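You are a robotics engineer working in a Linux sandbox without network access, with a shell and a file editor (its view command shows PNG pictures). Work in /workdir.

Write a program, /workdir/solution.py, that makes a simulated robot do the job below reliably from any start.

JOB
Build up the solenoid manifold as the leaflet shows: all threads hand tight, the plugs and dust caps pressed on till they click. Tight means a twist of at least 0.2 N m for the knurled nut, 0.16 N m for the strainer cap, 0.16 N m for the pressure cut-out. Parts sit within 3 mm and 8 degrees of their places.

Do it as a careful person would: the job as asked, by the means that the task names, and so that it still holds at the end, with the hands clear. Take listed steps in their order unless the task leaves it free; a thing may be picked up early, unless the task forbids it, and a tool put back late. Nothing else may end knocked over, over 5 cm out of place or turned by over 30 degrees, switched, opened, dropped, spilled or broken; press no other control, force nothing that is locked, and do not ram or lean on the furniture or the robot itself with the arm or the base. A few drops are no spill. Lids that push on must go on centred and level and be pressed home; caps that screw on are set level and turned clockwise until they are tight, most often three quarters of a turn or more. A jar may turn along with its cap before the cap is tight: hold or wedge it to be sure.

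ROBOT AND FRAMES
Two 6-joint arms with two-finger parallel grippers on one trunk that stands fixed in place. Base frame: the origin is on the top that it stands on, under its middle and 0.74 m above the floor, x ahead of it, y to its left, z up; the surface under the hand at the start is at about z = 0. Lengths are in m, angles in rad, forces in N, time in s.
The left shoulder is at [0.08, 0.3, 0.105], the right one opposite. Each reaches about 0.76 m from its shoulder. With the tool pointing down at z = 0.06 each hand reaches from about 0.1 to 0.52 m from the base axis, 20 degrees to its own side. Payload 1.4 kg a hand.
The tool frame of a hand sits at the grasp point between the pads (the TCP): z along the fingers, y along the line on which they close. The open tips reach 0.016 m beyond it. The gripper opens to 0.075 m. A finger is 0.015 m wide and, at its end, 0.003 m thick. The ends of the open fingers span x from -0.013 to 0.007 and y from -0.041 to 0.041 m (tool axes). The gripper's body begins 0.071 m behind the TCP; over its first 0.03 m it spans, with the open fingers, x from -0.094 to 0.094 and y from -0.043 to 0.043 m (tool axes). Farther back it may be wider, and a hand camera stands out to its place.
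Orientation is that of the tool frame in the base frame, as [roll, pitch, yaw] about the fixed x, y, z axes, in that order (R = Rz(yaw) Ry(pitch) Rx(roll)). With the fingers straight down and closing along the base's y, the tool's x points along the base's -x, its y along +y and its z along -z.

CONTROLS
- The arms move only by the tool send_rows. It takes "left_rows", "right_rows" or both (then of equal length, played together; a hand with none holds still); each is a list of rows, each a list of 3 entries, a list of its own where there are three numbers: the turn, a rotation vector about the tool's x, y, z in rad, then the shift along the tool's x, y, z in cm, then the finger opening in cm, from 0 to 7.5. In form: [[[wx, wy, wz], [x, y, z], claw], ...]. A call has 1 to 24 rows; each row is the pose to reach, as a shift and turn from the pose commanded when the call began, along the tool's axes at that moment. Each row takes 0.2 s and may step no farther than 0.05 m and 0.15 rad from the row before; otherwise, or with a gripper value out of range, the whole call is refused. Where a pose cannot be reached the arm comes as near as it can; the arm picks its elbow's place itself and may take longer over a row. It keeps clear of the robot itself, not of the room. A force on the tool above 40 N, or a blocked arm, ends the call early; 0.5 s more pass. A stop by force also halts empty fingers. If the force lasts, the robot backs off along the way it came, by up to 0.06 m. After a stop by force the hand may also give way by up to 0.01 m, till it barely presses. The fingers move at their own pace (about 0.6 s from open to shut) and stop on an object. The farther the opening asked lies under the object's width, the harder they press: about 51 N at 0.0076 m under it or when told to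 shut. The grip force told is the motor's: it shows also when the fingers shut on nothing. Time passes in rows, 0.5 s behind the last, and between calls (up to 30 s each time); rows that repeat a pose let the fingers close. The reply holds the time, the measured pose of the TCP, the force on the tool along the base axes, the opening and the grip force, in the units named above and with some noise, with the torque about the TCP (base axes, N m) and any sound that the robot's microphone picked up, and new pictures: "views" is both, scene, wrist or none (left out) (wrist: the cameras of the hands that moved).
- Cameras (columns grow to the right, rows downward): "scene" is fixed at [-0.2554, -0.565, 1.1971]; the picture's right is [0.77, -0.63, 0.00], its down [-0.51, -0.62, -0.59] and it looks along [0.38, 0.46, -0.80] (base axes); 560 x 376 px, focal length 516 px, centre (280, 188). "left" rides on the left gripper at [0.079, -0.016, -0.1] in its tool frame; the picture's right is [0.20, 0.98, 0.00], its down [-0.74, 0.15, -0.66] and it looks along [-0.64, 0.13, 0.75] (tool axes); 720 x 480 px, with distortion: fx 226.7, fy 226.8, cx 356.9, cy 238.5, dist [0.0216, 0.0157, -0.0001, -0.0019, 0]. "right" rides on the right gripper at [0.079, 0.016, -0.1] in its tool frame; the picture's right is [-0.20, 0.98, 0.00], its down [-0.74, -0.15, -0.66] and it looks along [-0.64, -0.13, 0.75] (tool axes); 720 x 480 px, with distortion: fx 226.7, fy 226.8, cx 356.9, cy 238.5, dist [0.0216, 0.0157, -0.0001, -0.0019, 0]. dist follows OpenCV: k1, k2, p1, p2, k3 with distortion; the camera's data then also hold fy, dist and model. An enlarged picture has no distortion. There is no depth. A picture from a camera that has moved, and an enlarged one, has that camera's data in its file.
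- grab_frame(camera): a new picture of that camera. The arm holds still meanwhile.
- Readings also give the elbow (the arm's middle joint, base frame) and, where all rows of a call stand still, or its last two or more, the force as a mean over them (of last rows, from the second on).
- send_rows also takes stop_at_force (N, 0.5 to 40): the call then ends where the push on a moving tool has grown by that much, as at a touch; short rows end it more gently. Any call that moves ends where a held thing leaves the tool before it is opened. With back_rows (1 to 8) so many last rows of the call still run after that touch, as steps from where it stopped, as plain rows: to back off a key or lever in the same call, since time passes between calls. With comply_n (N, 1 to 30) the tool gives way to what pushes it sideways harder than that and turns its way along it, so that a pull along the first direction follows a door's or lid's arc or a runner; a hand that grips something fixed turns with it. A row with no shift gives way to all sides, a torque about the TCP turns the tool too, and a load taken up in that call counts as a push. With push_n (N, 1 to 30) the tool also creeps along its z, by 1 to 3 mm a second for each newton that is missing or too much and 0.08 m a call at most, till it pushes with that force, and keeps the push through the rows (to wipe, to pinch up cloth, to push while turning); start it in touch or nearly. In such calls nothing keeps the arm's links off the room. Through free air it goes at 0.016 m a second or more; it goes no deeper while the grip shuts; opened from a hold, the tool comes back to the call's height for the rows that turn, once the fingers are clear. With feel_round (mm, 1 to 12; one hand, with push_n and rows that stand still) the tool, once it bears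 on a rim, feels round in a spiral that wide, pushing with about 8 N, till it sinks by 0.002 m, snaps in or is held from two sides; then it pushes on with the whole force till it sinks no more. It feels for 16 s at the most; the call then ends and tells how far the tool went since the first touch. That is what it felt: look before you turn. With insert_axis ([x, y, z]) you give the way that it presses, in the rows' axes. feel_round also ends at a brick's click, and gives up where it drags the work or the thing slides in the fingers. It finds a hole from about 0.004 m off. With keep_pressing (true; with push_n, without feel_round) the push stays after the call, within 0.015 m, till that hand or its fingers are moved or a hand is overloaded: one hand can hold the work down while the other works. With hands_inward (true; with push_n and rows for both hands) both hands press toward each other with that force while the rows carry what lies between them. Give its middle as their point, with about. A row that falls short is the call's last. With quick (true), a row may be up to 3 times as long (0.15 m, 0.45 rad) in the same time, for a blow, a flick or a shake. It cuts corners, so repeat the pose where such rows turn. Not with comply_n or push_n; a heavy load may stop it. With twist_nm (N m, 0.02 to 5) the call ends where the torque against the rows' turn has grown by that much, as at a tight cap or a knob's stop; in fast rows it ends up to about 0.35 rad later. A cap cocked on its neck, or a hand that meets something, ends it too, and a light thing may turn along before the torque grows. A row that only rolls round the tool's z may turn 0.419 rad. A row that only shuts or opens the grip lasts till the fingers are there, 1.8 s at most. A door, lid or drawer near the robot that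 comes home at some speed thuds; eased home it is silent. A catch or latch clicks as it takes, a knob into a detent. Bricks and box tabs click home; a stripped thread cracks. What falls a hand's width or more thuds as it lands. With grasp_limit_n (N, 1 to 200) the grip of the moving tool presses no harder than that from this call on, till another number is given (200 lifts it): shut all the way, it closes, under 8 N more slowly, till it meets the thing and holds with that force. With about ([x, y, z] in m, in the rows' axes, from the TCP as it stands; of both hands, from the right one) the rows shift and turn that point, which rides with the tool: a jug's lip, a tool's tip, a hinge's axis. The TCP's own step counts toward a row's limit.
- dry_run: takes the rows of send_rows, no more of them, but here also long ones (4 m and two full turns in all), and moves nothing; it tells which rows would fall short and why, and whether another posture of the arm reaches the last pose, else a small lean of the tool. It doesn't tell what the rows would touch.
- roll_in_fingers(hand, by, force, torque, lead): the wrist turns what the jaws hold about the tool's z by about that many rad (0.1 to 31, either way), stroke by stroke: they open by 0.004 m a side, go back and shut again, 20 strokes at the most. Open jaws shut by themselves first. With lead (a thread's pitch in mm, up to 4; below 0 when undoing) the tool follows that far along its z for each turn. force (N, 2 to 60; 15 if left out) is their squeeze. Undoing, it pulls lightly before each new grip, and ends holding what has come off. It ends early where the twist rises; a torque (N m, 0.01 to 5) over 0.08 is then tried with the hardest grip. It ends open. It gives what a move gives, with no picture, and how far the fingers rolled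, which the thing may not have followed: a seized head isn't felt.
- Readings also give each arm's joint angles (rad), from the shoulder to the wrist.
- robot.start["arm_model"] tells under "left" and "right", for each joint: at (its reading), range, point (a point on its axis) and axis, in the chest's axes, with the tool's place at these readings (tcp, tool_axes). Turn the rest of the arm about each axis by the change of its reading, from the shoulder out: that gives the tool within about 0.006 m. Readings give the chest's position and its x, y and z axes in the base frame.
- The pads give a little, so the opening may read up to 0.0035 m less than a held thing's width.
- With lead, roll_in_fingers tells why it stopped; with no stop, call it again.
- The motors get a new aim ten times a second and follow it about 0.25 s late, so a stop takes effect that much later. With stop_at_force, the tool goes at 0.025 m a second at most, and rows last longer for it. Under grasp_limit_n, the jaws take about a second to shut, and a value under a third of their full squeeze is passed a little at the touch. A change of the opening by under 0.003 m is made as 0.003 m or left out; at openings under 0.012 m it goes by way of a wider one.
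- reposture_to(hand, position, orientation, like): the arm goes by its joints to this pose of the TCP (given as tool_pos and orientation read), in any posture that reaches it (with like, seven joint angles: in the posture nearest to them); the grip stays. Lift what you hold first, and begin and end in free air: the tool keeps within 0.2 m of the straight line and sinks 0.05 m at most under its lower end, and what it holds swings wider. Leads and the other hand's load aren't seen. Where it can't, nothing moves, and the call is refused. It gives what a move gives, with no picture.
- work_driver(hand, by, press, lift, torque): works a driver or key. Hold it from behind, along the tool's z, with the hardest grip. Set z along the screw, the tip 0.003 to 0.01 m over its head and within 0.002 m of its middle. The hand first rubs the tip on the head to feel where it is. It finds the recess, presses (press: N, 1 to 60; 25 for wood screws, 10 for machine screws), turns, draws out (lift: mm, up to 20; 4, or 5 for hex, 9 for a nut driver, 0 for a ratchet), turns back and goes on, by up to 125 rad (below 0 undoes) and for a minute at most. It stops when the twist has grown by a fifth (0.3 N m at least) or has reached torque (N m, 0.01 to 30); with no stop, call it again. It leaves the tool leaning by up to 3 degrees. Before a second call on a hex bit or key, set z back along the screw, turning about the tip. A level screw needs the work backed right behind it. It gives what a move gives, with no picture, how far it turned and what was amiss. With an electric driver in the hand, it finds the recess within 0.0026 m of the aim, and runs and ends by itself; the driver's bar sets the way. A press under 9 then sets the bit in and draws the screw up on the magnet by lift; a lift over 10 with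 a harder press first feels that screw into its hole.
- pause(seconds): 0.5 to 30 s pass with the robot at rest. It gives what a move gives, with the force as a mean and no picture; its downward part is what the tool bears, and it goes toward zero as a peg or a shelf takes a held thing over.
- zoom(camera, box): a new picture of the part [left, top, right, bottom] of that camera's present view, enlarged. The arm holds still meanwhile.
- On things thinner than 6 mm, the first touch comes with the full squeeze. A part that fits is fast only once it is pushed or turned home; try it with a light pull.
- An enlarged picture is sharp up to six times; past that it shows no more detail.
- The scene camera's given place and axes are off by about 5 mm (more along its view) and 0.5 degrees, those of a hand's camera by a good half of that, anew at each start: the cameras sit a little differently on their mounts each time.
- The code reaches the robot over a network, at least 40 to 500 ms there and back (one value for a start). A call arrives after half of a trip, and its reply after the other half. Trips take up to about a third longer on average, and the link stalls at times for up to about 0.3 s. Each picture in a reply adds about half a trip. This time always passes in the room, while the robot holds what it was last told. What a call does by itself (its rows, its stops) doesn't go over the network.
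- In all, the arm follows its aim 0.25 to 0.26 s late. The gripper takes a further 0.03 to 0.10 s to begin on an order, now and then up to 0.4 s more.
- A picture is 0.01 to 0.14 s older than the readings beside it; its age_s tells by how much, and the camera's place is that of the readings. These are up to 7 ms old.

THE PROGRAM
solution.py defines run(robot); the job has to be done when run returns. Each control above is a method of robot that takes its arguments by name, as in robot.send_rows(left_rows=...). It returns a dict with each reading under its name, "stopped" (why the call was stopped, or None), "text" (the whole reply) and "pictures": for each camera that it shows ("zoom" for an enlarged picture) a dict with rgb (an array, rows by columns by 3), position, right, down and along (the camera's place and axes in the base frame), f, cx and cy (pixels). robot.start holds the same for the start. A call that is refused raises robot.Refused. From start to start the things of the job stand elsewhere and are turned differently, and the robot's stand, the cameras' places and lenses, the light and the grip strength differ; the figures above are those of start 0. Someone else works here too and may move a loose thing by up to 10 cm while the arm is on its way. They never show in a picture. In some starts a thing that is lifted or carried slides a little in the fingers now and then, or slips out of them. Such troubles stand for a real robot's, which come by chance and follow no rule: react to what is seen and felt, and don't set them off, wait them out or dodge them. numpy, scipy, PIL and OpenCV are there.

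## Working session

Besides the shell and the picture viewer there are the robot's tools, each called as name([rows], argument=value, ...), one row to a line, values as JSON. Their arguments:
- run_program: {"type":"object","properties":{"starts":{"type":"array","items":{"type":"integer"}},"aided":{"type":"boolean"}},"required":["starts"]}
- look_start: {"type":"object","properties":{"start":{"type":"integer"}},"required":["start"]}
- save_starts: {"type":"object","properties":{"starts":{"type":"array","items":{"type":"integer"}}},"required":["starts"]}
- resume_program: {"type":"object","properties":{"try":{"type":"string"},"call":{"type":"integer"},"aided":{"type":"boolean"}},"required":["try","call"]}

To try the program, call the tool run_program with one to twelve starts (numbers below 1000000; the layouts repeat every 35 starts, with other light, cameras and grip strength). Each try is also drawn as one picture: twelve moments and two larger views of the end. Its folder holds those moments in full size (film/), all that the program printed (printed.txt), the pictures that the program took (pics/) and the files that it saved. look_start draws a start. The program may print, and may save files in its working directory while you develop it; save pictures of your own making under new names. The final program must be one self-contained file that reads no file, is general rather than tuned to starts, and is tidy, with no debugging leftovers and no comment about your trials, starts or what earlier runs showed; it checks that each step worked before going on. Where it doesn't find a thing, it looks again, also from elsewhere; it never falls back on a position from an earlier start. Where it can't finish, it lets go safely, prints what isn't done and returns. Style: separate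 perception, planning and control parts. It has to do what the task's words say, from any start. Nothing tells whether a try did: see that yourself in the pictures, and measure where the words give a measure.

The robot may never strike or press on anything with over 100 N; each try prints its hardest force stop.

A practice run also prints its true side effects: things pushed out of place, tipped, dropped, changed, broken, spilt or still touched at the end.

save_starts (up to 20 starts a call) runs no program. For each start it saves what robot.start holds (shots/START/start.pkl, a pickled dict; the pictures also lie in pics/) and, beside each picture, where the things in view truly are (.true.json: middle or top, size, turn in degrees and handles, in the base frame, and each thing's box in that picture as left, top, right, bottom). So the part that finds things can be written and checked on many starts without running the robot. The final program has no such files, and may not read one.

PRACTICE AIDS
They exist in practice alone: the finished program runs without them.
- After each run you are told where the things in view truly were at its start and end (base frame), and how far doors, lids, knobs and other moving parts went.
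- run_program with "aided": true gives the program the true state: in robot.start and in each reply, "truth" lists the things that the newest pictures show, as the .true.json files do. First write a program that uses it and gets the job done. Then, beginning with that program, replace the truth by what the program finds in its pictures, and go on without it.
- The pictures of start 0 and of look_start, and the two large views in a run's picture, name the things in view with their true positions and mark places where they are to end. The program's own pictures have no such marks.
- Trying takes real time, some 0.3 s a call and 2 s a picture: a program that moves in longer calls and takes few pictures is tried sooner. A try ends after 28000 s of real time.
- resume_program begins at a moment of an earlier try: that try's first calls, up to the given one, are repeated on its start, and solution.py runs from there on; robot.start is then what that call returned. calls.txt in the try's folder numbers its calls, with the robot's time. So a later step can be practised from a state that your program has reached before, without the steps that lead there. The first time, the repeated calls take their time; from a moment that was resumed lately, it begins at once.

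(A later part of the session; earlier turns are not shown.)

```bash
cd /workdir && cat src/head.py src/a_geometry.py src/b_models.py
```

```text
import collections
import contextlib
import functools
import itertools

import cv2
import numpy as np
from scipy.spatial.transform import Rotation

# =====================================================================================================================
# Geometry: poses are 4 x 4 matrices, lengths are in metres unless a name or a docstring says otherwise
# =====================================================================================================================

MM = 1e-3
DEG = np.pi / 180
X, Y, Z = np.eye(3)
RANDOM = np.random.default_rng(0)


def rot(vector):
    return cv2.Rodrigues(np.asarray(vector, float))[0]


def rotvec(matrix):
    return Rotation.from_matrix(matrix[:3, :3]).as_rotvec()


def pose(position=(0, 0, 0), turn=(0, 0, 0)):
    """A pose from a position and a rotation, which is a vector or a matrix."""
    result = np.eye(4)
    result[:3, :3] = turn if np.ndim(turn) == 2 else rot(turn)
    result[:3, 3] = position
    return result


def inv(frame):
    return pose(-frame[:3, :3].T @ frame[:3, 3], frame[:3, :3].T)


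def apply(frame, points):
    return np.asarray(points, float) @ frame[:3, :3].T + frame[:3, 3]


def nudged(frame, step):
    """The frame shifted by step[:3] and turned about its own origin by step[3:], both in the outer axes."""
    return pose(frame[:3, 3] + step[:3], rot(step[3:]) @ frame[:3, :3])


def shifted(frame, shift):
    return pose(frame[:3, 3] + shift, frame[:3, :3])


def difference(to, start):
    """The step with which nudged() takes one frame to the other."""
    return np.r_[to[:3, 3] - start[:3, 3], rotvec(to[:3, :3] @ start[:3, :3].T)]


def separation(one, other):
    """How far apart two frames are: the distance and the angle."""
    return np.linalg.norm(difference(one, other).reshape(2, 3), axis=1)


def unit(vectors):
    return vectors / (np.linalg.norm(vectors, axis=-1, keepdims=True) + 1e-12)


def heading(vector):
    return np.arctan2(vector[1], vector[0])


def turn_between(a, b):
    """The shortest rotation vector that takes direction a to direction b."""
    axis = np.cross(a, b)
    return unit(axis) * np.arctan2(np.linalg.norm(axis), np.dot(a, b))


class Solid:
    """A convex body lofted through rings of corners, with one colour class."""

    def __init__(self, rings, colour, sharp=True):
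        rings = np.asarray(rings, float)
        count, sides = rings.shape[:2]
        self.colour, self.sharp, self.rings = colour, sharp, rings
        self.corners = rings.reshape(-1, 3)
        self.middle = (self.corners.min(0) + self.corners.max(0)) / 2
        self.half = np.ptp(self.corners, axis=0) / 2
        self.radius = np.linalg.norm(self.corners - self.middle, axis=1).max()
        ahead = np.roll(rings, -1, axis=1)
        walls = np.cross(ahead[1:] - rings[:-1], rings[1:] - ahead[:-1]).reshape(-1, 3)
        caps = [np.cross(ring, np.roll(ring, -1, axis=0)).sum(0) for ring in (rings[0], rings[-1])]
        spots = np.r_[(rings[:-1] + rings[1:] + ahead[:-1] + ahead[1:]).reshape(-1, 3) / 4, rings[[0, -1]].mean(1)]
        normals = unit(np.r_[walls, caps])
        self.normals = normals * np.sign(((spots - self.corners.mean(0)) * normals).sum(1))[:, None]
        self.offsets = (self.normals * spots).sum(1)
        index = np.arange(count * sides).reshape(count, sides)
        foot, top = np.full((1, sides), len(walls)), np.full((1, sides), len(walls) + 1)
        self.edges = np.r_[np.c_[index.ravel(), np.roll(index, -1, 1).ravel()],
                           np.c_[index[:-1].ravel(), index[1:].ravel()]]
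        self.faces = np.r_[np.c_[np.r_[foot, index[:-1]].ravel(), np.r_[index[:-1], top].ravel()],
                           np.c_[index[:-1].ravel(), np.roll(index[:-1], 1, 1).ravel()]]
        self.creases = (self.normals[self.faces[:, 0]] * self.normals[self.faces[:, 1]]).sum(1) < np.cos(28 * DEG)

    def moved(self, frame):
        return Solid(apply(frame, self.rings), self.colour, self.sharp)

    def outline(self, eye):
        """The edges that can show from a viewpoint: creases with a face toward it, and the silhouette."""
        facing = (self.normals @ eye > self.offsets)[self.faces]
        return np.flatnonzero((facing[:, 0] != facing[:, 1]) | (self.creases & facing.any(1)))

    def hit(self, eye, rays):
        """Which unit rays from the eye meet the body, how far off, and on which face."""
        toward = self.middle - eye
        along = rays @ toward
        near = np.flatnonzero((along > 0) & (toward @ toward - along ** 2 < self.radius ** 2))
        rate = rays[near] @ self.normals.T
        reach = (self.offsets - 1e-5 - self.normals @ eye) / np.where(np.abs(rate) < 1e-9, 1e-9, rate)
        entries = np.where(rate < 0, reach, -np.inf)
        entry = entries.max(1, initial=-np.inf)
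        met = (entry > 0) & (entry < np.where(rate > 0, reach, np.inf).min(1, initial=np.inf))
        return near[met], entry[met], entries[met].argmax(1)

    def distance(self, points):
        """A close lower bound of the points' distance from the body; below zero inside it."""
        return (points @ self.normals.T - self.offsets).max(1)


def placed(rings, at, axis):
    """Rings given in millimetres about the z axis, turned onto another axis and put at a place."""
    return (np.asarray(rings, float) @ rot(turn_between(Z, axis)).T + at) * MM


def lathe(profile, colour, at=(0, 0, 0), axis=Z, sides=32, phase=0.0, sharp=True):
    """A turned or, with few sides, a faceted body from (radius, height) pairs in millimetres."""
    angles = phase + 2 * np.pi * np.arange(sides) / sides
    grow = 1 / np.cos(np.pi / sides) if sides <= 8 else 2 / (1 + np.cos(np.pi / sides))
    return Solid(placed([np.c_[r * grow * np.cos(angles), r * grow * np.sin(angles), np.full(sides, z)]
                         for r, z in profile], at, axis), colour, sharp)


def rod(radius, low, high, colour, **place):
    return lathe([(radius, low), (radius, high)], colour, **place)


def block(xs, ys, zs, colour, bevel=0.0, at=(0, 0, 0), sharp=True):
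    """A box between limits in millimetres, with its edges bevelled if asked."""
    def ring(z, inset, cut):
        (x0, x1), (y0, y1) = (xs[0] + inset, xs[1] - inset), (ys[0] + inset, ys[1] - inset)
        if not bevel:
            return [(x0, y0, z), (x1, y0, z), (x1, y1, z), (x0, y1, z)]
        return [(x0 + cut, y0, z), (x1 - cut, y0, z), (x1, y0 + cut, z), (x1, y1 - cut, z),
                (x1 - cut, y1, z), (x0 + cut, y1, z), (x0, y1 - cut, z), (x0, y0 + cut, z)]

    levels = [(zs[0], 0, 0), (zs[1], 0, 0)]
    if bevel:
        levels = [(zs[0], bevel, 0.01), (zs[0] + bevel, 0, bevel), (zs[1] - bevel, 0, bevel), (zs[1], bevel, 0.01)]
    return Solid(placed([ring(*level) for level in levels], at, Z), colour, sharp)


def tube(inner, outer, low, high, colour, sides=20):
    """A hollow cylinder as a list of convex staves."""
    staves = []
    for k in range(sides):
        a, b = (np.array([np.cos(t), np.sin(t)]) * 2 / (1 + np.cos(np.pi / sides))
                for t in 2 * np.pi * np.array([k - 0.01, k + 1.01]) / sides)
        staves.append(Solid(np.array([[(*p, z) for p in (inner * a, outer * a, outer * b, inner * b)]
                                      for z in (low, high)]) * MM, colour))
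    return staves


class Shape:
    """Solids that belong together."""

    def __init__(self, solids):
        self.solids = solids
        self.corners = np.concatenate([solid.corners for solid in solids])
        self.middle = (self.corners.min(0) + self.corners.max(0)) / 2
        self.half = np.ptp(self.corners, axis=0) / 2
        self.radius = np.linalg.norm(self.corners - self.middle, axis=1).max()


def box_distance(thing, points):
    """The points' distance from the bounding box of a solid or a shape."""
    beyond = np.abs(points - thing.middle) - thing.half
    outside = np.maximum(beyond, 0)
    return np.sqrt(np.einsum("ij,ij->i", outside, outside)) + np.minimum(beyond.max(1), 0)


class Body:
    """A shape at a pose."""

    def __init__(self, shape, frame):
        self.shape, self.frame = shape, frame

    @property
    def middle(self):
        return apply(self.frame, self.shape.middle)


def clearances(bodies, centres, radii, most):
    """How far each sphere is from the nearest of the bodies, up to a most."""
    result = np.full(len(centres), float(most))
    low, high = (centres - radii[:, None]).min(0, initial=9), (centres + radii[:, None]).max(0, initial=-9)
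    for body in bodies:
        if np.linalg.norm(body.middle - np.clip(body.middle, low, high)) > body.shape.radius + most:
            continue
        local = apply(inv(body.frame), centres)
        near = np.flatnonzero(box_distance(body.shape, local) - radii < result)
        local, sizes = local[near], radii[near]
        for solid in body.shape.solids if len(near) else ():
            rough = box_distance(solid, local) - sizes
            close = np.flatnonzero(rough < result[near])
            exact = np.maximum(rough[close], solid.distance(local[close]) - sizes[close])
            result[near[close]] = np.minimum(result[near[close]], exact)
    return result


def carrying(offset):
    """Takes a step of a frame to the step of a point that rides with it at an offset."""
    return np.block([[np.eye(3), np.cross(offset, np.eye(3))], [np.zeros((3, 3)), np.eye(3)]])


def turning(frame):
    """Takes a step from a frame's axes to the outer ones."""
    return np.kron(np.eye(2), frame[:3, :3])


def spread_of(shifts, turns, frame=np.eye(4), about=np.zeros(3)):
    """The covariance of a pose from deviations along a frame's axes; it turns about a point off its origin."""
    carry = carrying(-about) @ turning(frame)
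    return carry @ np.diag(np.r_[np.broadcast_to(shifts, 3), np.broadcast_to(turns, 3)] ** 2) @ carry.T
# =====================================================================================================================
# Models: the parts, the fixtures and the robot, with sizes in millimetres
# =====================================================================================================================

WOOD, DARK, SLATE, LIGHT, STEEL, BRASS, COPPER, RED, GREEN, BLUE, ANY = range(11)

# Share, mean and spread of (log red/green, log blue/green, log brightness), relative to the bench's wood.
COLOUR_MODES = {
    WOOD: [(0.9, (0, 0, -0.05), (0.04, 0.06, 0.22)), (0.1, (-0.02, 0.03, -0.5), (0.04, 0.07, 0.25))],
    DARK: [(0.8, (-0.15, 0.27, -1.2), (0.06, 0.08, 0.45)), (0.2, (-0.05, 0.12, -1.7), (0.1, 0.12, 0.4))],
    SLATE: [(1, (-0.14, 0.27, -0.75), (0.06, 0.08, 0.35))],
    LIGHT: [(0.6, (-0.17, 0.26, 0.2), (0.05, 0.07, 0.25)), (0.4, (-0.14, 0.23, -0.5), (0.06, 0.08, 0.35))],
    STEEL: [(0.7, (0, 0.04, -0.55), (0.07, 0.12, 0.35)), (0.3, (-0.16, 0.27, 0), (0.05, 0.07, 0.4))],
    BRASS: [(0.9, (0.1, -0.65, -0.7), (0.12, 0.22, 0.55)), (0.1, (-0.21, -0.15, 0.35), (0.05, 0.22, 0.2))],
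    COPPER: [(1, (0.38, -0.18, -0.5), (0.2, 0.17, 0.45))],
    RED: [(1, (1.1, 0.2, -0.85), (0.24, 0.13, 0.45))],
    GREEN: [(1, (-0.9, -0.28, -1.0), (0.3, 0.18, 0.5))],
    BLUE: [(1, (-0.62, 0.85, -0.65), (0.18, 0.16, 0.5))],
}

TOOL_DOWN = np.diag([-1.0, 1.0, -1.0])
TIP = 16 * MM
WIDEST = 75 * MM

Grip = collections.namedtuple("Grip", "width height depth spins aside", defaults=[(0,), 0])
Grasp = collections.namedtuple("Grasp", "frame width cost")


class Kind:
    """A kind of part, standing on its origin: its looks, its hull, the sides it can rest on and its grasps.

    A grip closes across the part's upright axis at a height, with the finger tips a depth beyond that point."""

    def __init__(self, name, solids, hull, ups, grips, squeeze, turned=True):
        self.name, self.shape, self.hull, self.squeeze = name, Shape(solids), Shape(hull), squeeze
        self.turned, self.height = turned, self.hull.corners[:, 2].max()
        self.colour = max(solids, key=lambda solid: solid.half.prod()).colour
        self.rests = [self.resting(up) for up in ups]
        slants = np.arange(15, 180 if np.min(ups, axis=0)[2] < 0 else 90, 30) * DEG
        self.leanings = [self.resting(rot(yaw * Z) @ rot(slant * Y) @ Z) for slant in slants
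                         for yaw in np.arange(0, 6, 9 if turned else 0.52 / np.sin(slant))]
        pitches = sorted({*range(-180, 180, 15), *(side * p for side in (-1, 1) for p in (7, 38, 52, 128, 142))})
        self.grasps = [Grasp(pose(np.array([0, grip.aside, grip.height]) * MM, spin * DEG * Z)
                             @ pose(turn=rot(pitch * DEG * Y) @ TOOL_DOWN) @ pose((grip.depth * MM - TIP) * Z),
                             grip.width * MM, 0.3 * rank)
                       for rank, grip in enumerate(grips) for spin in grip.spins for pitch in pitches]
        # The turns about its axis that leave the part as it is.
        self.spins = np.array([pose(turn=spin * DEG * Z) for spin in range(0, 360, 15 if turned else 360)])

    def resting(self, up):
        """The pose in which the part, with one of its directions up, touches the bench over the origin."""
        turn = rot(np.pi * X if up[2] < -0.99 else turn_between(up, Z))
        return pose(-(self.hull.corners @ turn[2]).min() * Z - (turn @ self.hull.middle) * (1, 1, 0), turn)


def coil_solids(colour):
    walls = [((-13.3, -11), (-10.3, 10.3)), ((11, 13.3), (-10.3, 10.3)), ((-13.3, 13.3), (8.1, 10.3)),
             ((-13.3, 13.3), (-10.3, -8.1))]
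    return [block((-19, 19), (-19, 19), (0, 40), colour), rod(12.6, 39, 40.05, LIGHT), rod(7.1, 39, 40.1, ANY),
            block((-14.3, 14.3), (-19.05, 0), (25.5, 36), LIGHT), block((-13.4, 13.4), (-52, -19), (0.4, 10.4), colour),
            *[block(xs, ys, (10.4, 20.8), DARK, at=(0, -39, 0)) for xs, ys in walls]]


def coil_kind(name, colour):
    hull = [block((-19, 19), (-19, 19), (0, 40), ANY), block((-13.4, 13.4), (-52, -19), (0.4, 20.8), ANY)]
    return Kind(name, coil_solids(colour), hull, [Z, X, -X, -Y, -Z],
                [Grip(38, 19, 7, (90, 270)), Grip(38, 31, 6, (0, 180))], 30, turned=False)


def dust_cap_kind(name, colour):
    return Kind(name, [lathe([(10.8, 0), (10.8, 13.9), (9.9, 16)], colour)], [rod(10.8, 0, 16, ANY, sides=12)],
                [Z, X, -Z], [Grip(21.6, 9, 5)], 35)


RING = Kind("seal ring", tube(8, 12, 0, 8, DARK), [rod(11.6, 0, 8, ANY, sides=12)], [Z, X],
            [Grip(23, 4, 2.5), Grip(23, 4, 1.2)], 5)
NUT = Kind("knurled nut", [lathe([(12.3, 0), (13.6, 2), (13.6, 14.5), (12.6, 16)], BRASS), rod(6, -0.05, 16.05, ANY)],
           [rod(13.5, 0, 16, ANY, sides=12)], [Z, X], [Grip(27, 9, 5)], 25)
STRAINER_CAP = Kind("strainer cap", [lathe([(17.75, 0), (17.75, 24.7), (15.9, 27)], BRASS), rod(13, -0.05, 1, ANY)],
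                    [rod(17.75, 0, 27, ANY, sides=12)], [Z, X, -Z], [Grip(35.5, 17, 7)], 30)
STRAINER = Kind("mesh strainer", [rod(9.85, 0, 41.9, STEEL), rod(10, 41.9, 48, STEEL), rod(10, 48, 48.02, LIGHT),
                                  rod(7.6, 47, 48.05, DARK)],
                [rod(10, 0, 48, ANY, sides=12)], [Z, X], [Grip(20, 39, 6), Grip(20, 30, 5)], 10)
CUT_OUT = Kind("pressure cut-out",
               [rod(8.6, 0, 10.3, BRASS, sharp=False), lathe([(10.8, 10.3), (13.2, 11.9), (13.2, 18.6)], STEEL),
                rod(13.5, 18.6, 22.5, RED), lathe([(14, 22.5), (14, 43.5), (12.2, 45)], LIGHT), rod(7.7, 45, 46, DARK)],
               [rod(9, 0, 10.3, ANY, sides=12), rod(13.2, 10.3, 46, ANY, sides=12)], [X, Z, -Z],
               [Grip(26.5, 32, 6)], 25)
PLUG = Kind("coil plug",
            [block((-9.3, 9.3), (-6.85, 6.85), (0, 9.3), DARK), block((-12.5, 12.5), (-12.5, 12.5), (9.3, 36), LIGHT, 2.5),
             rod(7.4, 12.5, 18.5, LIGHT, at=(0, 0, 22.9), axis=-Y, sides=6),
             lathe([(6.75, 18.5), (6.75, 25.2), (5.8, 25.9)], DARK, at=(0, 0, 22.9), axis=-Y)],
            [block((-9.3, 9.3), (-6.85, 6.85), (0, 9.3), ANY), block((-12.5, 12.5), (-12.5, 12.5), (9.3, 36), ANY),
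             rod(7.4, 12.5, 25.9, ANY, at=(0, 0, 22.9), axis=-Y, sides=8)], [X, -X, Z, -Y, -Z],
            [Grip(25, 25, 6, (90, 270)), Grip(38.4, 22.9, 6, (0, 180), -6.7)], 30, turned=False)
RED_CAP, BLUE_CAP = dust_cap_kind("red dust cap", RED), dust_cap_kind("blue dust cap", BLUE)
BLUE_COIL, GREEN_COIL = coil_kind("blue coil", BLUE), coil_kind("green coil", GREEN)
RED_COIL = coil_kind("red coil", RED)

POSTS = (-72, 0, 72)
HOUSING, NIPPLE, STUB = -148, 148, 61.9


def manifold_solids():
    """The manifold about the bench under its middle post; x runs from the housing to the nipple, y to the back."""
    solids = [block((-184, 184), (-29.1, 84.1), (0, 8), SLATE), rod(7, HOUSING, NIPPLE, COPPER, at=(0, 0, 28.6), axis=X),
              block((-45.3, 45.3), (-24.9, -12.3), (8, 8.1), LIGHT)]
    for x in POSTS:
        at, branch = (x, 0, 0), (x, 0, 28.6)
        solids += [block((-17, 17), (-16, 16), (15.5, 40), BRASS, 3, at=at),
                   rod(13.7, 40, 48.1, BRASS, at=at, sides=6, phase=np.pi / 6), rod(7, 48.1, 94.3, STEEL, at=at),
                   lathe([(5.8, 94.3), (5.8, 103), (5.2, 105.4)], STEEL, at=at),
                   block((-13.25, 13.25), (19.8, 22.7), (35.4, 71.2), STEEL, at=at),
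                   rod(5.75, 0, 65.75, COPPER, at=branch, axis=Y), rod(6.7, 65.75, 77.2, BRASS, at=branch, axis=Y)]
    housing, nipple = (HOUSING, 0, 0), (NIPPLE, 0, 0)
    solids += [rod(14.55, 8, 72.7, BRASS, at=housing), rod(12.8, 72.7, 85.7, BRASS, at=housing),
               rod(10.7, 84.7, 85.75, ANY, at=housing), rod(11.2, 17.3, 44, BRASS, at=nipple, sides=6),
               rod(4, 44, 56.7, COPPER, at=nipple), rod(7.1, 56.7, 62.7, BRASS, at=nipple, sides=6),
               lathe([(5.4, 62.7), (5.4, 71.3), (3.6, 73.7)], BRASS, at=nipple)]
    for x, side, colour in ((HOUSING, -1, RED), (NIPPLE, 1, BLUE)):
        solids += [rod(7.4, 0, STUB - 8, COPPER, at=(x, 0, 28.6), axis=Y), rod(7.4, 36.6, 65.1, COPPER, at=(x, STUB, 0)),
                   rod(6.5, 64.1, 65.15, ANY, at=(x, STUB, 0)),
                   rod(7.4, -8, 8, COPPER, at=(x, STUB - 5, 33.6), axis=unit(Y + Z), sharp=False),
                   block((x - 14.2, x + 14.2), (47.1, 77), (8, 8.1), colour),
                   block((-7.4, 7.4), (-14.2, 14.2), (8, 34.5), COPPER, at=(110 * side, 0, 0)),
                   *[rod(4.7, 8, 13, STEEL, at=(110 * side, y, 0), sides=6) for y in (-17.1, 70.4)]]
    return solids


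MANIFOLD = Shape(manifold_solids())

# A part's place on the manifold (on a coil, if it has a base), how it goes on, the heights of its foot where it meets
# its seat, where it comes to rest without force and where it ends, and the turn (rad) that takes a thread home.
Step = collections.namedtuple("Step", "kind place method mouth rest seat turn base", defaults=[0, None])
COIL_STEPS = [Step(kind, (x, 0), "slide", 105.5, 56, 56) for kind, x in zip((BLUE_COIL, GREEN_COIL, RED_COIL), POSTS)]
STEPS = [Step(STRAINER, (HOUSING, 0), "slide", 86, 58, 52),
         Step(RED_CAP, (HOUSING, STUB), "press", 65.5, 57, 56), Step(BLUE_CAP, (NIPPLE, STUB), "press", 65.5, 57, 56),
         Step(STRAINER_CAP, (HOUSING, 0), "screw", 86, 83, 78.3, 16), Step(CUT_OUT, (NIPPLE, 0), "screw", 74, 71, 65, 22),
         *[Step(RING, (x, 0), "slide", 105.5, 49, 48.1) for x in POSTS], *COIL_STEPS,
         *[Step(NUT, (x, 0), "screw", 105.5, 102, 96, 39) for x in POSTS],
         *[Step(PLUG, (0, -39), "press", 77, 75, 70, base=coil) for coil in COIL_STEPS]]

# What stands at a fixed place beside the manifold: the plug holder, the cans, the rail, and the floor round the bench.
HOLDER = Shape([block((-95, 95), (-22, 22), (0, 13), WOOD, at=(319, -26, 0)),
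                *[block((-14.5, 14.5), (-13, 13), (13, 21), WOOD, at=(319 + x, -26, 0)) for x in (-64, 0, 64)]])
BACKGROUND = Shape([rod(50, 0, 260, ANY, at=(-505, 323, 0), sides=8), rod(50, 0, 260, ANY, at=(-610, 332, 0), sides=8),
                    block((-1500, 1500), (385, 1500), (0, 60), ANY), block((-1500, 1500), (440, 1500), (0, 300), ANY)])
FLOOR = Shape([block((-2500, -680), (-1500, 400), (-1, 0), ANY), block((680, 2500), (-1500, 400), (-1, 0), ANY),
               block((-700, 700), (-1500, -395), (-1, 0), ANY)])


def leaflet_shape(half_width, ahead, foot):
    """The leaning board about the middle of its lower edge, and the foot behind it."""
    board = [block((-half_width, half_width), (-ahead, 2), (0, 299 + ahead), LIGHT),
             block((-200, 200), (-0.1, 0), (10, 287), ANY, sharp=False)]
    return Shape([*[solid.moved(pose(4 * MM * Z, -30.5 * DEG * X)) for solid in board],
                  block((-half_width, half_width), (20, 190), (0, foot), ANY, sharp=False)])


LEAFLET, LEAFLET_HULL, LEAFLET_ROOM = leaflet_shape(211, 0, 2), leaflet_shape(217, 4, 25), leaflet_shape(320, 30, 25)
LEAFLET_PLACE = pose((0.03, 0.183, 0))

# Where the manifold and the leaflet may stand before the robot, as long as they have not been found.
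UNEXPLORED = Shape([block((200, 900), (-600, 600), (0, 106), ANY), block((520, 900), (-600, 600), (0, 300), ANY)])


def capsule(start, end, radius):
    """A solid round a line between two points."""
    start, line = np.array(start, float), np.subtract(end, start)
    length = np.linalg.norm(line)
    return lathe([(0.6 * radius, -radius), (radius, -0.4 * radius), (radius, length + 0.4 * radius),
                  (0.6 * radius, length + radius)], ANY, at=start, axis=line / length, sides=10)


def beads(start, end, radius):
    """Spheres (x, y, z, radius in metres) along a line between two points."""
    count = 2 + int(np.linalg.norm(np.subtract(end, start)) / max(1.1 * radius, 5))
    return np.c_[np.linspace(start, end, count), np.full(count, radius)] * MM


MAST = Shape([rod(57, 0, 45, ANY, sides=12), capsule((0, 0, 40), (0, 0, 65), 41), capsule((-2, 0, 77), (-158, 0, 535), 24),
              capsule((-158, 0, 535), (-157, 0, 675), 30), capsule((-122, -38, 665), (-122, 38, 665), 38)])
PEDESTAL = Shape([rod(47, 0, 130, ANY, sides=12)])
FOOT_PLATE = Shape([block((-42, 42), (-104, 104), (0, 2), ANY)])

# Capsules on each moving link, in the upright posture and about the turntable's axis.
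LIMBS = {1: [((20, 0, 105), (20, 0, 369), 40), ((20, -12, 369), (20, 12, 369), 46)],
         2: [((20, 0, 369), (-40, 0, 420), 46), ((-40, 0, 420), (-40, 0, 614), 38)],
         3: [((-40, -12, 614), (-40, 12, 614), 38), ((-60, 0, 630), (-95, 0, 688), 36)],
         4: [((-40, 0, 680), (-40, 0, 740), 33)]}
LIMB_SHAPES = {link: Shape([capsule(*limb) for limb in limbs]) for link, limbs in LIMBS.items()}
LIMB_BEADS = {link: np.concatenate([beads(*limb) for limb in limbs]) for link, limbs in LIMBS.items()}
LIMB_BEADS[1] = LIMB_BEADS[1][LIMB_BEADS[1][:, 2] > 0.2]

# A finger in the tool's frame, level by level: z, its back's x, and its inner and outer y beyond half the opening.
FINGER = [(15.8, -4.4, 0, 2.7), (2.6, -15.9, 0, 5.3), (-10.3, -26.9, 0.7, 7.2), (-35.6, -51, 2.4, 17.9),
          (-52.4, -75, 4.1, 25.7)]
FINGER_FRONT = 6.3
PALM = Shape([block((-100, 8), (-66, 66), (-90, -50), ANY)])
HAND = Shape([*PALM.solids, capsule((-44, 0, -100), (-44, 0, -130), 32), block((0, 97), (-30, 30), (-126, -95), ANY)])


@functools.lru_cache(64)
def finger_shape(gap):
    """Both fingers at an opening in millimetres."""
    solids = []
    for side in (-1, 1):
        rings = np.array([[(x, side * (gap / 2 + y), z) for x, y in
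                           ((FINGER_FRONT, inner), (FINGER_FRONT, outer), (back, outer), (back, inner))]
                          for z, back, inner, outer in FINGER]) * MM
        solids += [Solid(rings[k:k + 2], DARK) for k in range(len(rings) - 1)]
    return Shape(solids)


@functools.lru_cache(64)
def hand_beads(gap, camera_y):
    """Spheres that fill the gripper and its camera in the tool's frame, at an opening in millimetres."""
    levels = np.array(FINGER[::-1])
    spheres = []
    for z in (14.4, 10.5, 6, 1, -5, -12, -20, -29, -39, -50):
        back, inner, outer = (np.interp(z, levels[:, 0], levels[:, k]) for k in (1, 2, 3))
        radius, back = (outer - inner) / 2, back - 2.5
        for y in (gap / 2 + inner + radius) * np.array([-1, 1]):
            spheres.append(beads((FINGER_FRONT + 1 - radius, y, z), (back + radius, y, z), radius))
    spheres += [beads((-85, y, -76), (-8, y, -76), 16) for y in (-28, 0, 28)]
    spheres += [beads((-92, -36, z), (-92, 36, z), 8) for z in (-62, -100)]
    spheres += [beads((-44, 0, -95), (-44, 0, -125), 31), beads((-10, camera_y, -100), (70, camera_y, -112), 9),
                beads((83, camera_y, -108), (85, camera_y, -114), 18)]
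    spheres = np.concatenate(spheres)
    spheres[:, 3] += 0.012 * np.linalg.norm(spheres[:, :3] - TIP * Z, axis=1) * (spheres[:, 2] < 0)
    return spheres
```

```bash
cd /workdir && cat src/c_kinematics.py src/h_planning.py
```

```text
# =====================================================================================================================
# Kinematics
# =====================================================================================================================

REAL_JOINTS = [0, 1, 3, 4, 5, 6]
UPRIGHT = np.array([0, 0, 0, 0, np.pi / 2, 0])


class Chain:
    """One arm's joints: a turntable, three parallel pitch joints, a yaw joint and a roll joint."""

    def __init__(self, model, chest):
        self.limits = np.array(model["range"])[REAL_JOINTS]
        self.at = np.array(model["at"])[REAL_JOINTS]
        self.points = np.array(model["point"])[REAL_JOINTS] + chest
        self.axes = unit(np.array(model["axis"])[REAL_JOINTS])
        self.tool = pose(model["tcp"] + chest, Rotation.from_matrix(np.transpose(model["tool_axes"])).as_matrix())
        links = self.links(UPRIGHT[None])[0]
        self.points = np.array([apply(link, point) for link, point in zip(links, self.points)])
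        self.axes = np.round([link[:3, :3] @ axis for link, axis in zip(links, self.axes)])
        self.tool = pose((links[5] @ self.tool)[:3, 3])
        self.at, self.base = UPRIGHT, self.points[0, :2]
        self.wrist = np.array([self.points[5, 0], self.base[1], self.points[4, 2]])

    def links(self, joints):
        """For each row of joint angles, how each of the six links has moved from the model's posture."""
        moved, result = np.eye(4), []
        for point, axis, angle in zip(self.points, self.axes, (joints - self.at).T):
            cross = np.cross(np.eye(3), axis)
            step = np.tile(np.eye(4), (len(joints), 1, 1))
            step[:, :3, :3] += np.sin(angle)[:, None, None] * cross + (1 - np.cos(angle))[:, None, None] * (cross @ cross)
            step[:, :3, 3] = point - step[:, :3, :3] @ point
            moved = moved @ step
            result.append(moved)
        return np.stack(result, 1)

    def forward(self, joints):
        tools = self.links(np.atleast_2d(joints))[:, 5] @ self.tool
        return tools if np.ndim(joints) == 2 else tools[0]

    def lines(self, joints):
        """A point on each joint's axis, the axes, and the tool's pose."""
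        links = self.links(joints[None])[0]
        points = np.einsum("kij,kj->ki", links[:, :3, :3], self.points) + links[:, :3, 3]
        return points, np.einsum("kij,kj->ki", links[:, :3, :3], self.axes), links[5] @ self.tool

    def jacobian(self, joints):
        points, axes, tool = self.lines(joints)
        return np.r_[np.cross(axes, tool[:3, 3] - points).T, axes.T]

    def inverse(self, tools):
        """The elbow-up joint angles for each tool pose, and the least room (rad) that they leave to any limit."""
        tools = np.reshape(tools, (-1, 4, 4))
        turn = tools[:, :3, :3]
        wrist = tools[:, :3, 3] + turn @ (self.wrist - self.tool[:3, 3]) - np.r_[self.base, 0]
        bearing = np.arctan2(wrist[:, 1], wrist[:, 0])
        local = Rotation.from_rotvec(-bearing[:, None] * Z).as_matrix() @ turn
        pitch = np.arctan2(local[:, 0, 2], local[:, 2, 2])
        pitch = (pitch + np.pi / 2) % (2 * np.pi) - np.pi / 2
        yaw, roll = -np.arcsin(np.clip(local[:, 1, 2], -1, 1)), np.arctan2(local[:, 1, 0], local[:, 1, 1])
        flat = self.points[:, 2] + 1j * (self.points[:, 0] - self.base[0])
        upper, fore, hand = flat[2] - flat[1], flat[3] - flat[2], self.wrist[2] - flat[3].real
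        span = wrist[:, 2] + 1j * np.hypot(wrist[:, 0], wrist[:, 1]) - hand * np.exp(1j * pitch) - flat[1]
        cosine = (abs(span) ** 2 - abs(upper) ** 2 - abs(fore) ** 2) / (2 * abs(upper) * abs(fore))
        bend = np.arccos(np.clip(cosine, -1, 1))
        elbow = bend - np.angle(fore / upper)
        shoulder = np.angle(span / (upper + fore * np.exp(1j * elbow)))
        joints = UPRIGHT + np.c_[bearing, shoulder, elbow, pitch - shoulder - elbow, yaw, roll] * self.axes.sum(1)
        return joints, np.minimum(self.room(joints), np.where(cosine < 1, bend - 0.35, -1))

    def room(self, joints):
        return np.minimum(joints - self.limits[:, 0], self.limits[:, 1] - joints).min(-1)

    def joints_at(self, tool):
        return self.inverse(tool)[0][0]


def tool_reading(reply, side):
    return pose(reply[side + "_tool_pos"], Rotation.from_euler("xyz", reply[side + "_orientation"]).as_matrix())
# =====================================================================================================================
# Planning: free paths, places to look from, and the grasps and stopovers that bring a part to its seat
# =====================================================================================================================

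FOLDED = np.array([0, -0.1, 1.6, 1.3, np.pi / 2, 0])
PARKED = FOLDED + [-1.0, 0, 0, 0, 0, 0]
SWEEP = np.array([0.45, 0.45, 0.4, 0.28, 0.22, 0.14])  # The most that any part of the hand moves per radian of a joint.
HOVER = 45 * MM


class Space:
    """The room in which one arm moves, with its hand at an opening and perhaps a part in it."""

    UNKNOWN_PARTS = 30 * MM  # Paths keep this much farther from the bench, where parts may lie unseen.

    def __init__(self, world, side, gap, without=None, parked=False, extra=()):
        self.model, self.obstacles = world.models[side], [*world.obstacles(side, without, parked), *extra]
        self.gap, self.load, self.margin = gap, np.zeros((0, 4)), 0.02 + min(0.03, 2 * world.tool_doubt(side))
        if held := world.held(side):
            corners = apply(world.belief.values[held], held.kind.hull.corners)
            self.load = np.c_[corners, np.full(len(corners), 1 * MM)]

    def distances(self, joints, gap, loaded, most):
        """For rows of joint readings, how near the arm comes to the bench and how near to anything else."""
        links, tools = self.model.links(joints)
        hand = np.r_[hand_beads(round(gap / MM), self.model.camera_y), self.load[:len(self.load) * loaded]]
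        groups = [(tools, hand), *[(links[:, link], spheres) for link, spheres in LIMB_BEADS.items()]]
        centres = np.concatenate([spheres[:, :3] @ frames[:, :3, :3].transpose(0, 2, 1) + frames[:, None, :3, 3]
                                  for frames, spheres in groups], axis=1)
        radii = np.concatenate([spheres[:, 3] for _, spheres in groups])
        apart = clearances(self.obstacles, centres.reshape(-1, 3), np.tile(radii, len(joints)), most)
        apart = apart.reshape(len(joints), -1).min(1)
        for link, (start, end, radius) in ((0, ((0, 0, 0), (0, 0, 100), 48)), (1, LIMBS[1][0])):
            local = (centres[:, :len(hand)] - links[:, link, None, :3, 3]) @ links[:, link, :3, :3] / MM
            own = (np.linalg.norm(local - np.clip(local, start, end), axis=2) - radius - 10) * MM - hand[:, 3]
            apart = np.minimum(apart, own.min(1))
        return (centres[..., 2] - radii).min(1), apart

    def clearance(self, joints):
        above, apart = self.distances(np.atleast_2d(joints), self.gap, True, self.margin + 0.02)
        return np.minimum(above - self.UNKNOWN_PARTS, apart)

    @staticmethod
    def along(path, pace):
        """Postures along a path of joint waypoints, at most a pace (m) apart, and how far along each lies."""
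        lengths = np.r_[0, np.cumsum(np.linalg.norm(np.diff(path, axis=0) * SWEEP, axis=1))]
        marks = np.linspace(0, lengths[-1], 2 + int(lengths[-1] / pace))
        return np.array([np.interp(marks, lengths, column) for column in np.transpose(path)]).T, marks

    def passable(self, path, ends):
        """Whether a path keeps a clearance that grows with the distance from its two ends."""
        for pace in (0.06, 0.008):
            joints, marks = self.along(path, pace)
            needed = np.minimum(ends[0] + 0.12 * marks, ends[1] + 0.12 * (marks[-1] - marks)) - 2 * MM
            if (self.clearance(joints) < np.minimum(needed, self.margin)).any():
                return False
        return True

    def exits(self, joints):
        """Ways out of a posture into the open: straight up, toward the folded posture, or both."""
        tool = self.model.links(joints[None])[1][0]
        lifted, room = self.model.inverse(np.array([shifted(tool, height * Z) for height in (0.025, 0.05, 0.08)]))
        for way in ([joints, *lifted[:count]] for count in range(4) if (room[:count] > 0.01).all()):
            folded = np.r_[way[-1][0], FOLDED[1:5], way[-1][5]]
            yield way
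            yield from ([*way, way[-1] + share * (folded - way[-1])] for share in (0.25, 0.5, 1))

    def route(self, start, goal):
        """A free path of joint waypoints, or None."""
        ends, limits = self.clearance(np.array([start, goal])), self.model.chain.limits
        paths = [np.array([*out, *back[::-1]]) for out in self.exits(start) for back in list(self.exits(goal))]
        paths.sort(key=lambda path: self.along(path, 1)[1][-1] + 0.01 * len(path))
        for attempt in range(300):
            path = paths[attempt % len(paths)].copy()
            if attempt >= min(len(paths), 120):
                path = paths[RANDOM.integers(len(paths))].copy()
                path[1:-1] += RANDOM.normal(size=path[1:-1].shape) * RANDOM.uniform(0.02, 0.25)
                path[1:-1] = np.clip(path[1:-1], limits[:, 0] + 0.05, limits[:, 1] - 0.05)
            if self.passable(path, ends):
                return path
        return None


def looking_poses(point, distances, pitches=(-30, -15, 0, 15, 30, 45)):
    """Tool poses that have a point a little beyond the finger tips, where the hand's camera sees it."""
    return np.array([pose(point, rot(yaw * DEG * Z) @ rot(pitch * DEG * Y) @ TOOL_DOWN) @ pose(-distance * Z)
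                     for yaw in range(0, 360, 15) for pitch in pitches for distance in distances])


def viewpoints(world, side, point, distances, near, without=None):
    """Postures from which a hand's camera has a free and steep view of a point, the nearest to a posture first."""
    space, model = Space(world, side, WIDEST, parked=True), world.models[side]
    tools = looking_poses(point, distances)
    joints, room = model.inverse(tools)
    eyes = (tools @ model.mount)[:, :3, 3]
    steepness = unit(eyes - point)[:, 2]
    costs = np.linalg.norm((joints - near) * SWEEP, axis=1) + 0.3 * np.maximum(0.8 - steepness, 0)
    bodies = [*world.bodies(without), *world.arm_bodies(other_side(side), PARKED)]
    for k in np.argsort(costs):
        if room[k] > 0.04 and steepness[k] > 0.55 and space.clearance(joints[k])[0] > space.margin - 0.01:
            if cast(bodies, eyes[k], unit(point - eyes[k])[None])[0][0] > np.linalg.norm(point - eyes[k]) - 0.015:
                yield joints[k]


# A pose at which a part is taken or left, how far it is lifted there, and the step whose seat it is, if any.
Station = collections.namedtuple("Station", "frame lift cost step")


class Hold(collections.namedtuple("Hold", "side station grasp spin opening stroke cost")):
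    """A way to hold a part at a station; the stroke is the angle by which the hand can turn it clockwise from there."""

    @property
    def tool(self):
        return self.station.frame @ self.spin @ self.grasp.frame


def seat_station(world, step):
    return Station(world.seat(step, step.rest), max(step.mouth - step.rest + 10, 22) * MM, 0, step)


class Router:
    """Finds the cheapest chain of pick-ups and set-downs, by either arm, that ends with a part at a station."""

    MOVE = 2.5  # The cost of moving the part once.
    CONTENT = 0.5  # How much worse than hoped a hold may be before others are looked into.
    NOTCH, LONGEST_STROKE = 7.5 * DEG, 2.75

    def __init__(self, world, part, failed=(), extra=()):
        self.world, self.part, self.kind, self.failed = world, part, part.kind, failed
        self.spaces = [Space(world, side, WIDEST, part, True, extra) for side in SIDES]
        self.grasps = list(part.kind.grasps)
        if part.parent in SIDES:
            self.grasps.append(Grasp(inv(world.belief.values[part]), part.grasp_width, 0))
        self.here = Station(world.frame(part), HOVER, 0, None)
        self.frames = np.array([grasp.frame for grasp in self.grasps])
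        self.stations, self.costs, self.holds = [], np.zeros((0, 2, len(self.grasps))), {}
        self.add([self.here])

    def hopeful_costs(self, station, arm, grasps):
        """By grasps and spins: the tool poses at a station, and their costs if nothing is in the way."""
        tools = station.frame @ self.kind.spins @ self.frames[grasps, None]
        costs, model = np.full(tools.shape[:2], np.inf), self.spaces[arm].model
        level = (np.abs(tools[..., 2, 1]) < 0.42) & (tools[..., 2, 2] < -0.45)
        hand = hand_beads(40, model.camera_y)
        level[level] = (tools[level][:, 2, :3] @ hand[:, :3].T - hand[:, 3]).min(1) + tools[level][:, 2, 3] > 0.5 * MM
        if level.any():
            tilt = np.arccos(-tools[level][:, 2, 2].clip(-1, 1))
            joints, room = model.inverse(tools[level])
            room = np.minimum(room, model.inverse(pose(station.lift * Z) @ tools[level])[1])
            way = np.linalg.norm((joints - self.world.joints[model.side]) * SWEEP, axis=1)
            costs[level] = (np.where(room > 0.015, 0.02 / np.abs(room), np.inf) + 0.1 * np.abs(joints[:, 5])
                            + 8 * np.maximum(-0.35 - joints[:, 1], 0) + 30 * tools[level][:, 2, 1] ** 2
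                            + (tilt / ((20 if station.step else 60) * DEG)) ** 2
                            + np.minimum(way, 0.3) * (3 if station is self.here else 0.5))
        return tools, costs + np.array([self.grasps[k].cost for k in grasps])[:, None]

    def add(self, stations):
        every = np.arange(len(self.grasps))
        self.stations += stations
        costs = [[self.hopeful_costs(station, arm, every)[1].min(1) for arm in range(2)] for station in stations]
        self.costs = np.r_[self.costs, np.reshape(costs, (-1, 2, len(every)))]

    def failed_twice(self, side, tool):
        return sum(side == hold.side and (separation(tool, hold.tool) < (0.012, 12 * DEG)).all() for hold in self.failed) > 1

    def check(self, index, arm, grasp):
        """The best hold with a grasp at a station, now with regard to what is in the way."""
        station, space, width = self.stations[index], self.spaces[arm], self.grasps[grasp].width
        tools, costs = (values[0] for values in self.hopeful_costs(station, arm, [grasp]))
        best = Hold(SIDES[arm], station, self.grasps[grasp], None, WIDEST, 0, np.inf)
        if station.step and station.step.method == "screw":
            return self.for_turning(best, space, costs.min())
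        for spin in np.argsort(costs):
            if costs[spin] >= best.cost:
                break
            tool = tools[spin]
            if self.failed_twice(best.side, tool):
                continue
            heights = np.linspace(0, station.lift, 5)
            joints = space.model.inverse(np.array([shifted(tool, height * Z) for height in heights]))[0]
            shut = space.distances(joints[:1], width - 3 * MM, False, 0.012)[1][0] if station.step else np.inf
            for play in (4 * MM,) if station.step else (9 * MM, 5 * MM, 3 * MM):
                opening = min(width + 2 * play, WIDEST)
                above, apart = (values.min() for values in space.distances(joints, opening, False, 0.012))
                fingers = hand_beads(round(opening / MM), space.model.camera_y)
                own = clearances([Body(self.kind.hull, station.frame)], apply(tool, fingers[:, :3]), fingers[:, 3], 0.01)
                if above < 0.5 * MM or own.min() < 0 or shut < 0.3 * MM:
                    break
                cost = costs[spin] + 3 * (1 - min(apart, play + 2 * MM, 10 * MM) / (10 * MM)) ** 2 + 0.6 * MM / above
                if apart > 0.5 * MM and cost < best.cost:
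                    best = best._replace(spin=self.kind.spins[spin], opening=opening, cost=cost)
                if apart > play:
                    break
        return best

    def for_turning(self, hold, space, cost):
        """The hold from which the hand can make the longest clockwise stroke."""
        station, opening = hold.station, hold.grasp.width + 8 * MM
        spins = np.array([pose(turn=-angle * Z) for angle in np.arange(0, 2 * np.pi - 0.01, self.NOTCH)])
        tools, free = station.frame @ spins @ hold.grasp.frame, np.full(len(spins), np.isfinite(cost))
        for height in ((station.step.seat - station.step.rest - 2) * MM, station.lift):
            joints, room = space.model.inverse(pose(height * Z) @ tools)
            free &= (room > 0.025) & (np.abs(joints[:, 5]) < 1.9)
            if free.any():
                free[free] = space.distances(joints[free], opening, False, 0.012)[1] > 4 * MM
        strokes = np.array([0 if self.failed_twice(hold.side, tool) else (np.roll(free, -k).argmin() - 1) * self.NOTCH
                            for k, tool in enumerate(tools)]).clip(0, self.LONGEST_STROKE)
        best = (strokes - 0.05 * np.abs(joints[:, 5])).argmax()
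        if strokes[best] < 0.35:
            return hold
        return hold._replace(spin=spins[best], opening=opening, stroke=strokes[best],
                             cost=cost + 0.5 + 1.2 / strokes[best] ** 2)

    def best_hold(self, index):
        """The best hold at one station with any grasp, or None."""
        best = None
        for arm, grasp in sorted(np.ndindex(self.costs.shape[1:]), key=lambda link: self.costs[index][link]):
            if self.costs[index, arm, grasp] >= (best.cost if best else np.inf):
                break
            hold = self.check(index, arm, grasp)
            best = hold if hold.cost < (best.cost if best else np.inf) else best
        return best

    def cheapest(self, goals):
        """The cheapest chain by the present costs, as (station, arm, grasp) for each pick-up and set-down."""
        arrive = np.full(len(self.stations), np.inf)
        carry = np.full(self.costs.shape[1:], np.inf)
        extra = np.array([station.cost for station in self.stations])
        if self.part.parent in SIDES:
            carry[SIDES.index(self.part.parent), -1] = 0
        else:
            arrive[0] = 0
        layers, best = [], (np.inf, [])
        for _ in range(5):
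            taken = None
            if np.isfinite(arrive).any():
                totals = arrive[:, None, None] + self.costs + self.MOVE
                carry, taken = totals.min(0), totals.argmin(0)
            totals = (carry + self.costs).reshape(len(arrive), -1)
            arrive = totals.min(1) + extra
            layers.append((taken, totals.argmin(1)))
            station = goals[arrive[goals].argmin()]
            if arrive[station] < best[0]:
                best = (arrive[station], [])
                for taken, brought in layers[::-1]:
                    hold = divmod(brought[station], len(self.grasps))
                    best[1].insert(0, (station, *hold))
                    if taken is not None:
                        station = taken[hold]
                        best[1].insert(0, (station, *hold))
            arrive[[0, *goals]] = np.inf
            if np.isinf(arrive).all():
                break
        return best

    def solve(self, goals):
        """Checks only what lies on the cheapest chain, until that chain holds."""
        while True:
            cost, chain = self.cheapest(goals)
            unchecked = [link for link in chain if link not in self.holds]
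            if not unchecked:
                return cost, [self.holds[link] for link in chain]
            for link in unchecked:
                self.holds[link] = self.check(*link)
                self.costs[link] = max(self.holds[link].cost - self.CONTENT, self.costs[link] - 0.2)
                if np.isinf(self.costs[link]):
                    break

    def stopovers(self, toward, upright=0.0):
        """Stations on the free bench on the way to a place, with a bonus for those where the part stands upright."""
        world, here = self.world, self.here.frame[:3, 3]
        spots = GRID[::7, ::7].reshape(-1, 3)
        reach = np.min([np.linalg.norm(spots[:, :2] - model.chain.base, axis=1) for model in world.models.values()], axis=0)
        spots = spots[(reach > 0.16) & (reach < 0.42) & (spots[:, 0] > 0.07) & (np.abs(spots[:, 1]) < 0.55)]
        free = clearances(self.spaces[0].obstacles, spots, np.zeros(len(spots)), 0.12) - self.kind.hull.radius
        costs = (0.012 / np.maximum(free, 1e-4) + np.linalg.norm(spots - here, axis=1)
                 + np.linalg.norm(spots - toward, axis=1))
        chosen = []
        for k in np.argsort(costs):
            apart = 0.045 if abs(spots[k, 1]) < 0.08 else 0.08
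            if free[k] > 0.015 and all(np.linalg.norm(spots[k] - spots[other]) > apart for other in chosen):
                chosen.append(k)
        chosen = sorted(chosen, key=lambda k: costs[k] - 0.5 * (abs(spots[k, 1]) < 0.08))[:14]
        return [Station(frame, HOVER, costs[k] + upright * (frame[2, 2] < 0.9), None) for k in chosen
                for frame in resting_frames(self.kind, spots[k] * (1, 1, 0), self.kind.rests, 30)]

    def plan(self, step=None):
        """The holds that bring the part to a step's seat, or to any free place on the bench; empty if there are none."""
        if step is None:
            self.add(self.stopovers(self.here.frame[:3, 3], 2 * self.MOVE))
            return self.solve(list(range(1, len(self.stations))))[1]
        self.add([seat_station(self.world, step)])
        if self.part.step is step:
            return list(filter(None, [self.best_hold(1)]))
        cost, holds = self.solve([1])
        if cost < 2 * self.MOVE + 2 - self.MOVE * (self.part.parent in SIDES):
            return holds
        self.add(self.stopovers(self.stations[1].frame[:3, 3]))
        return self.solve([1])[1]
```

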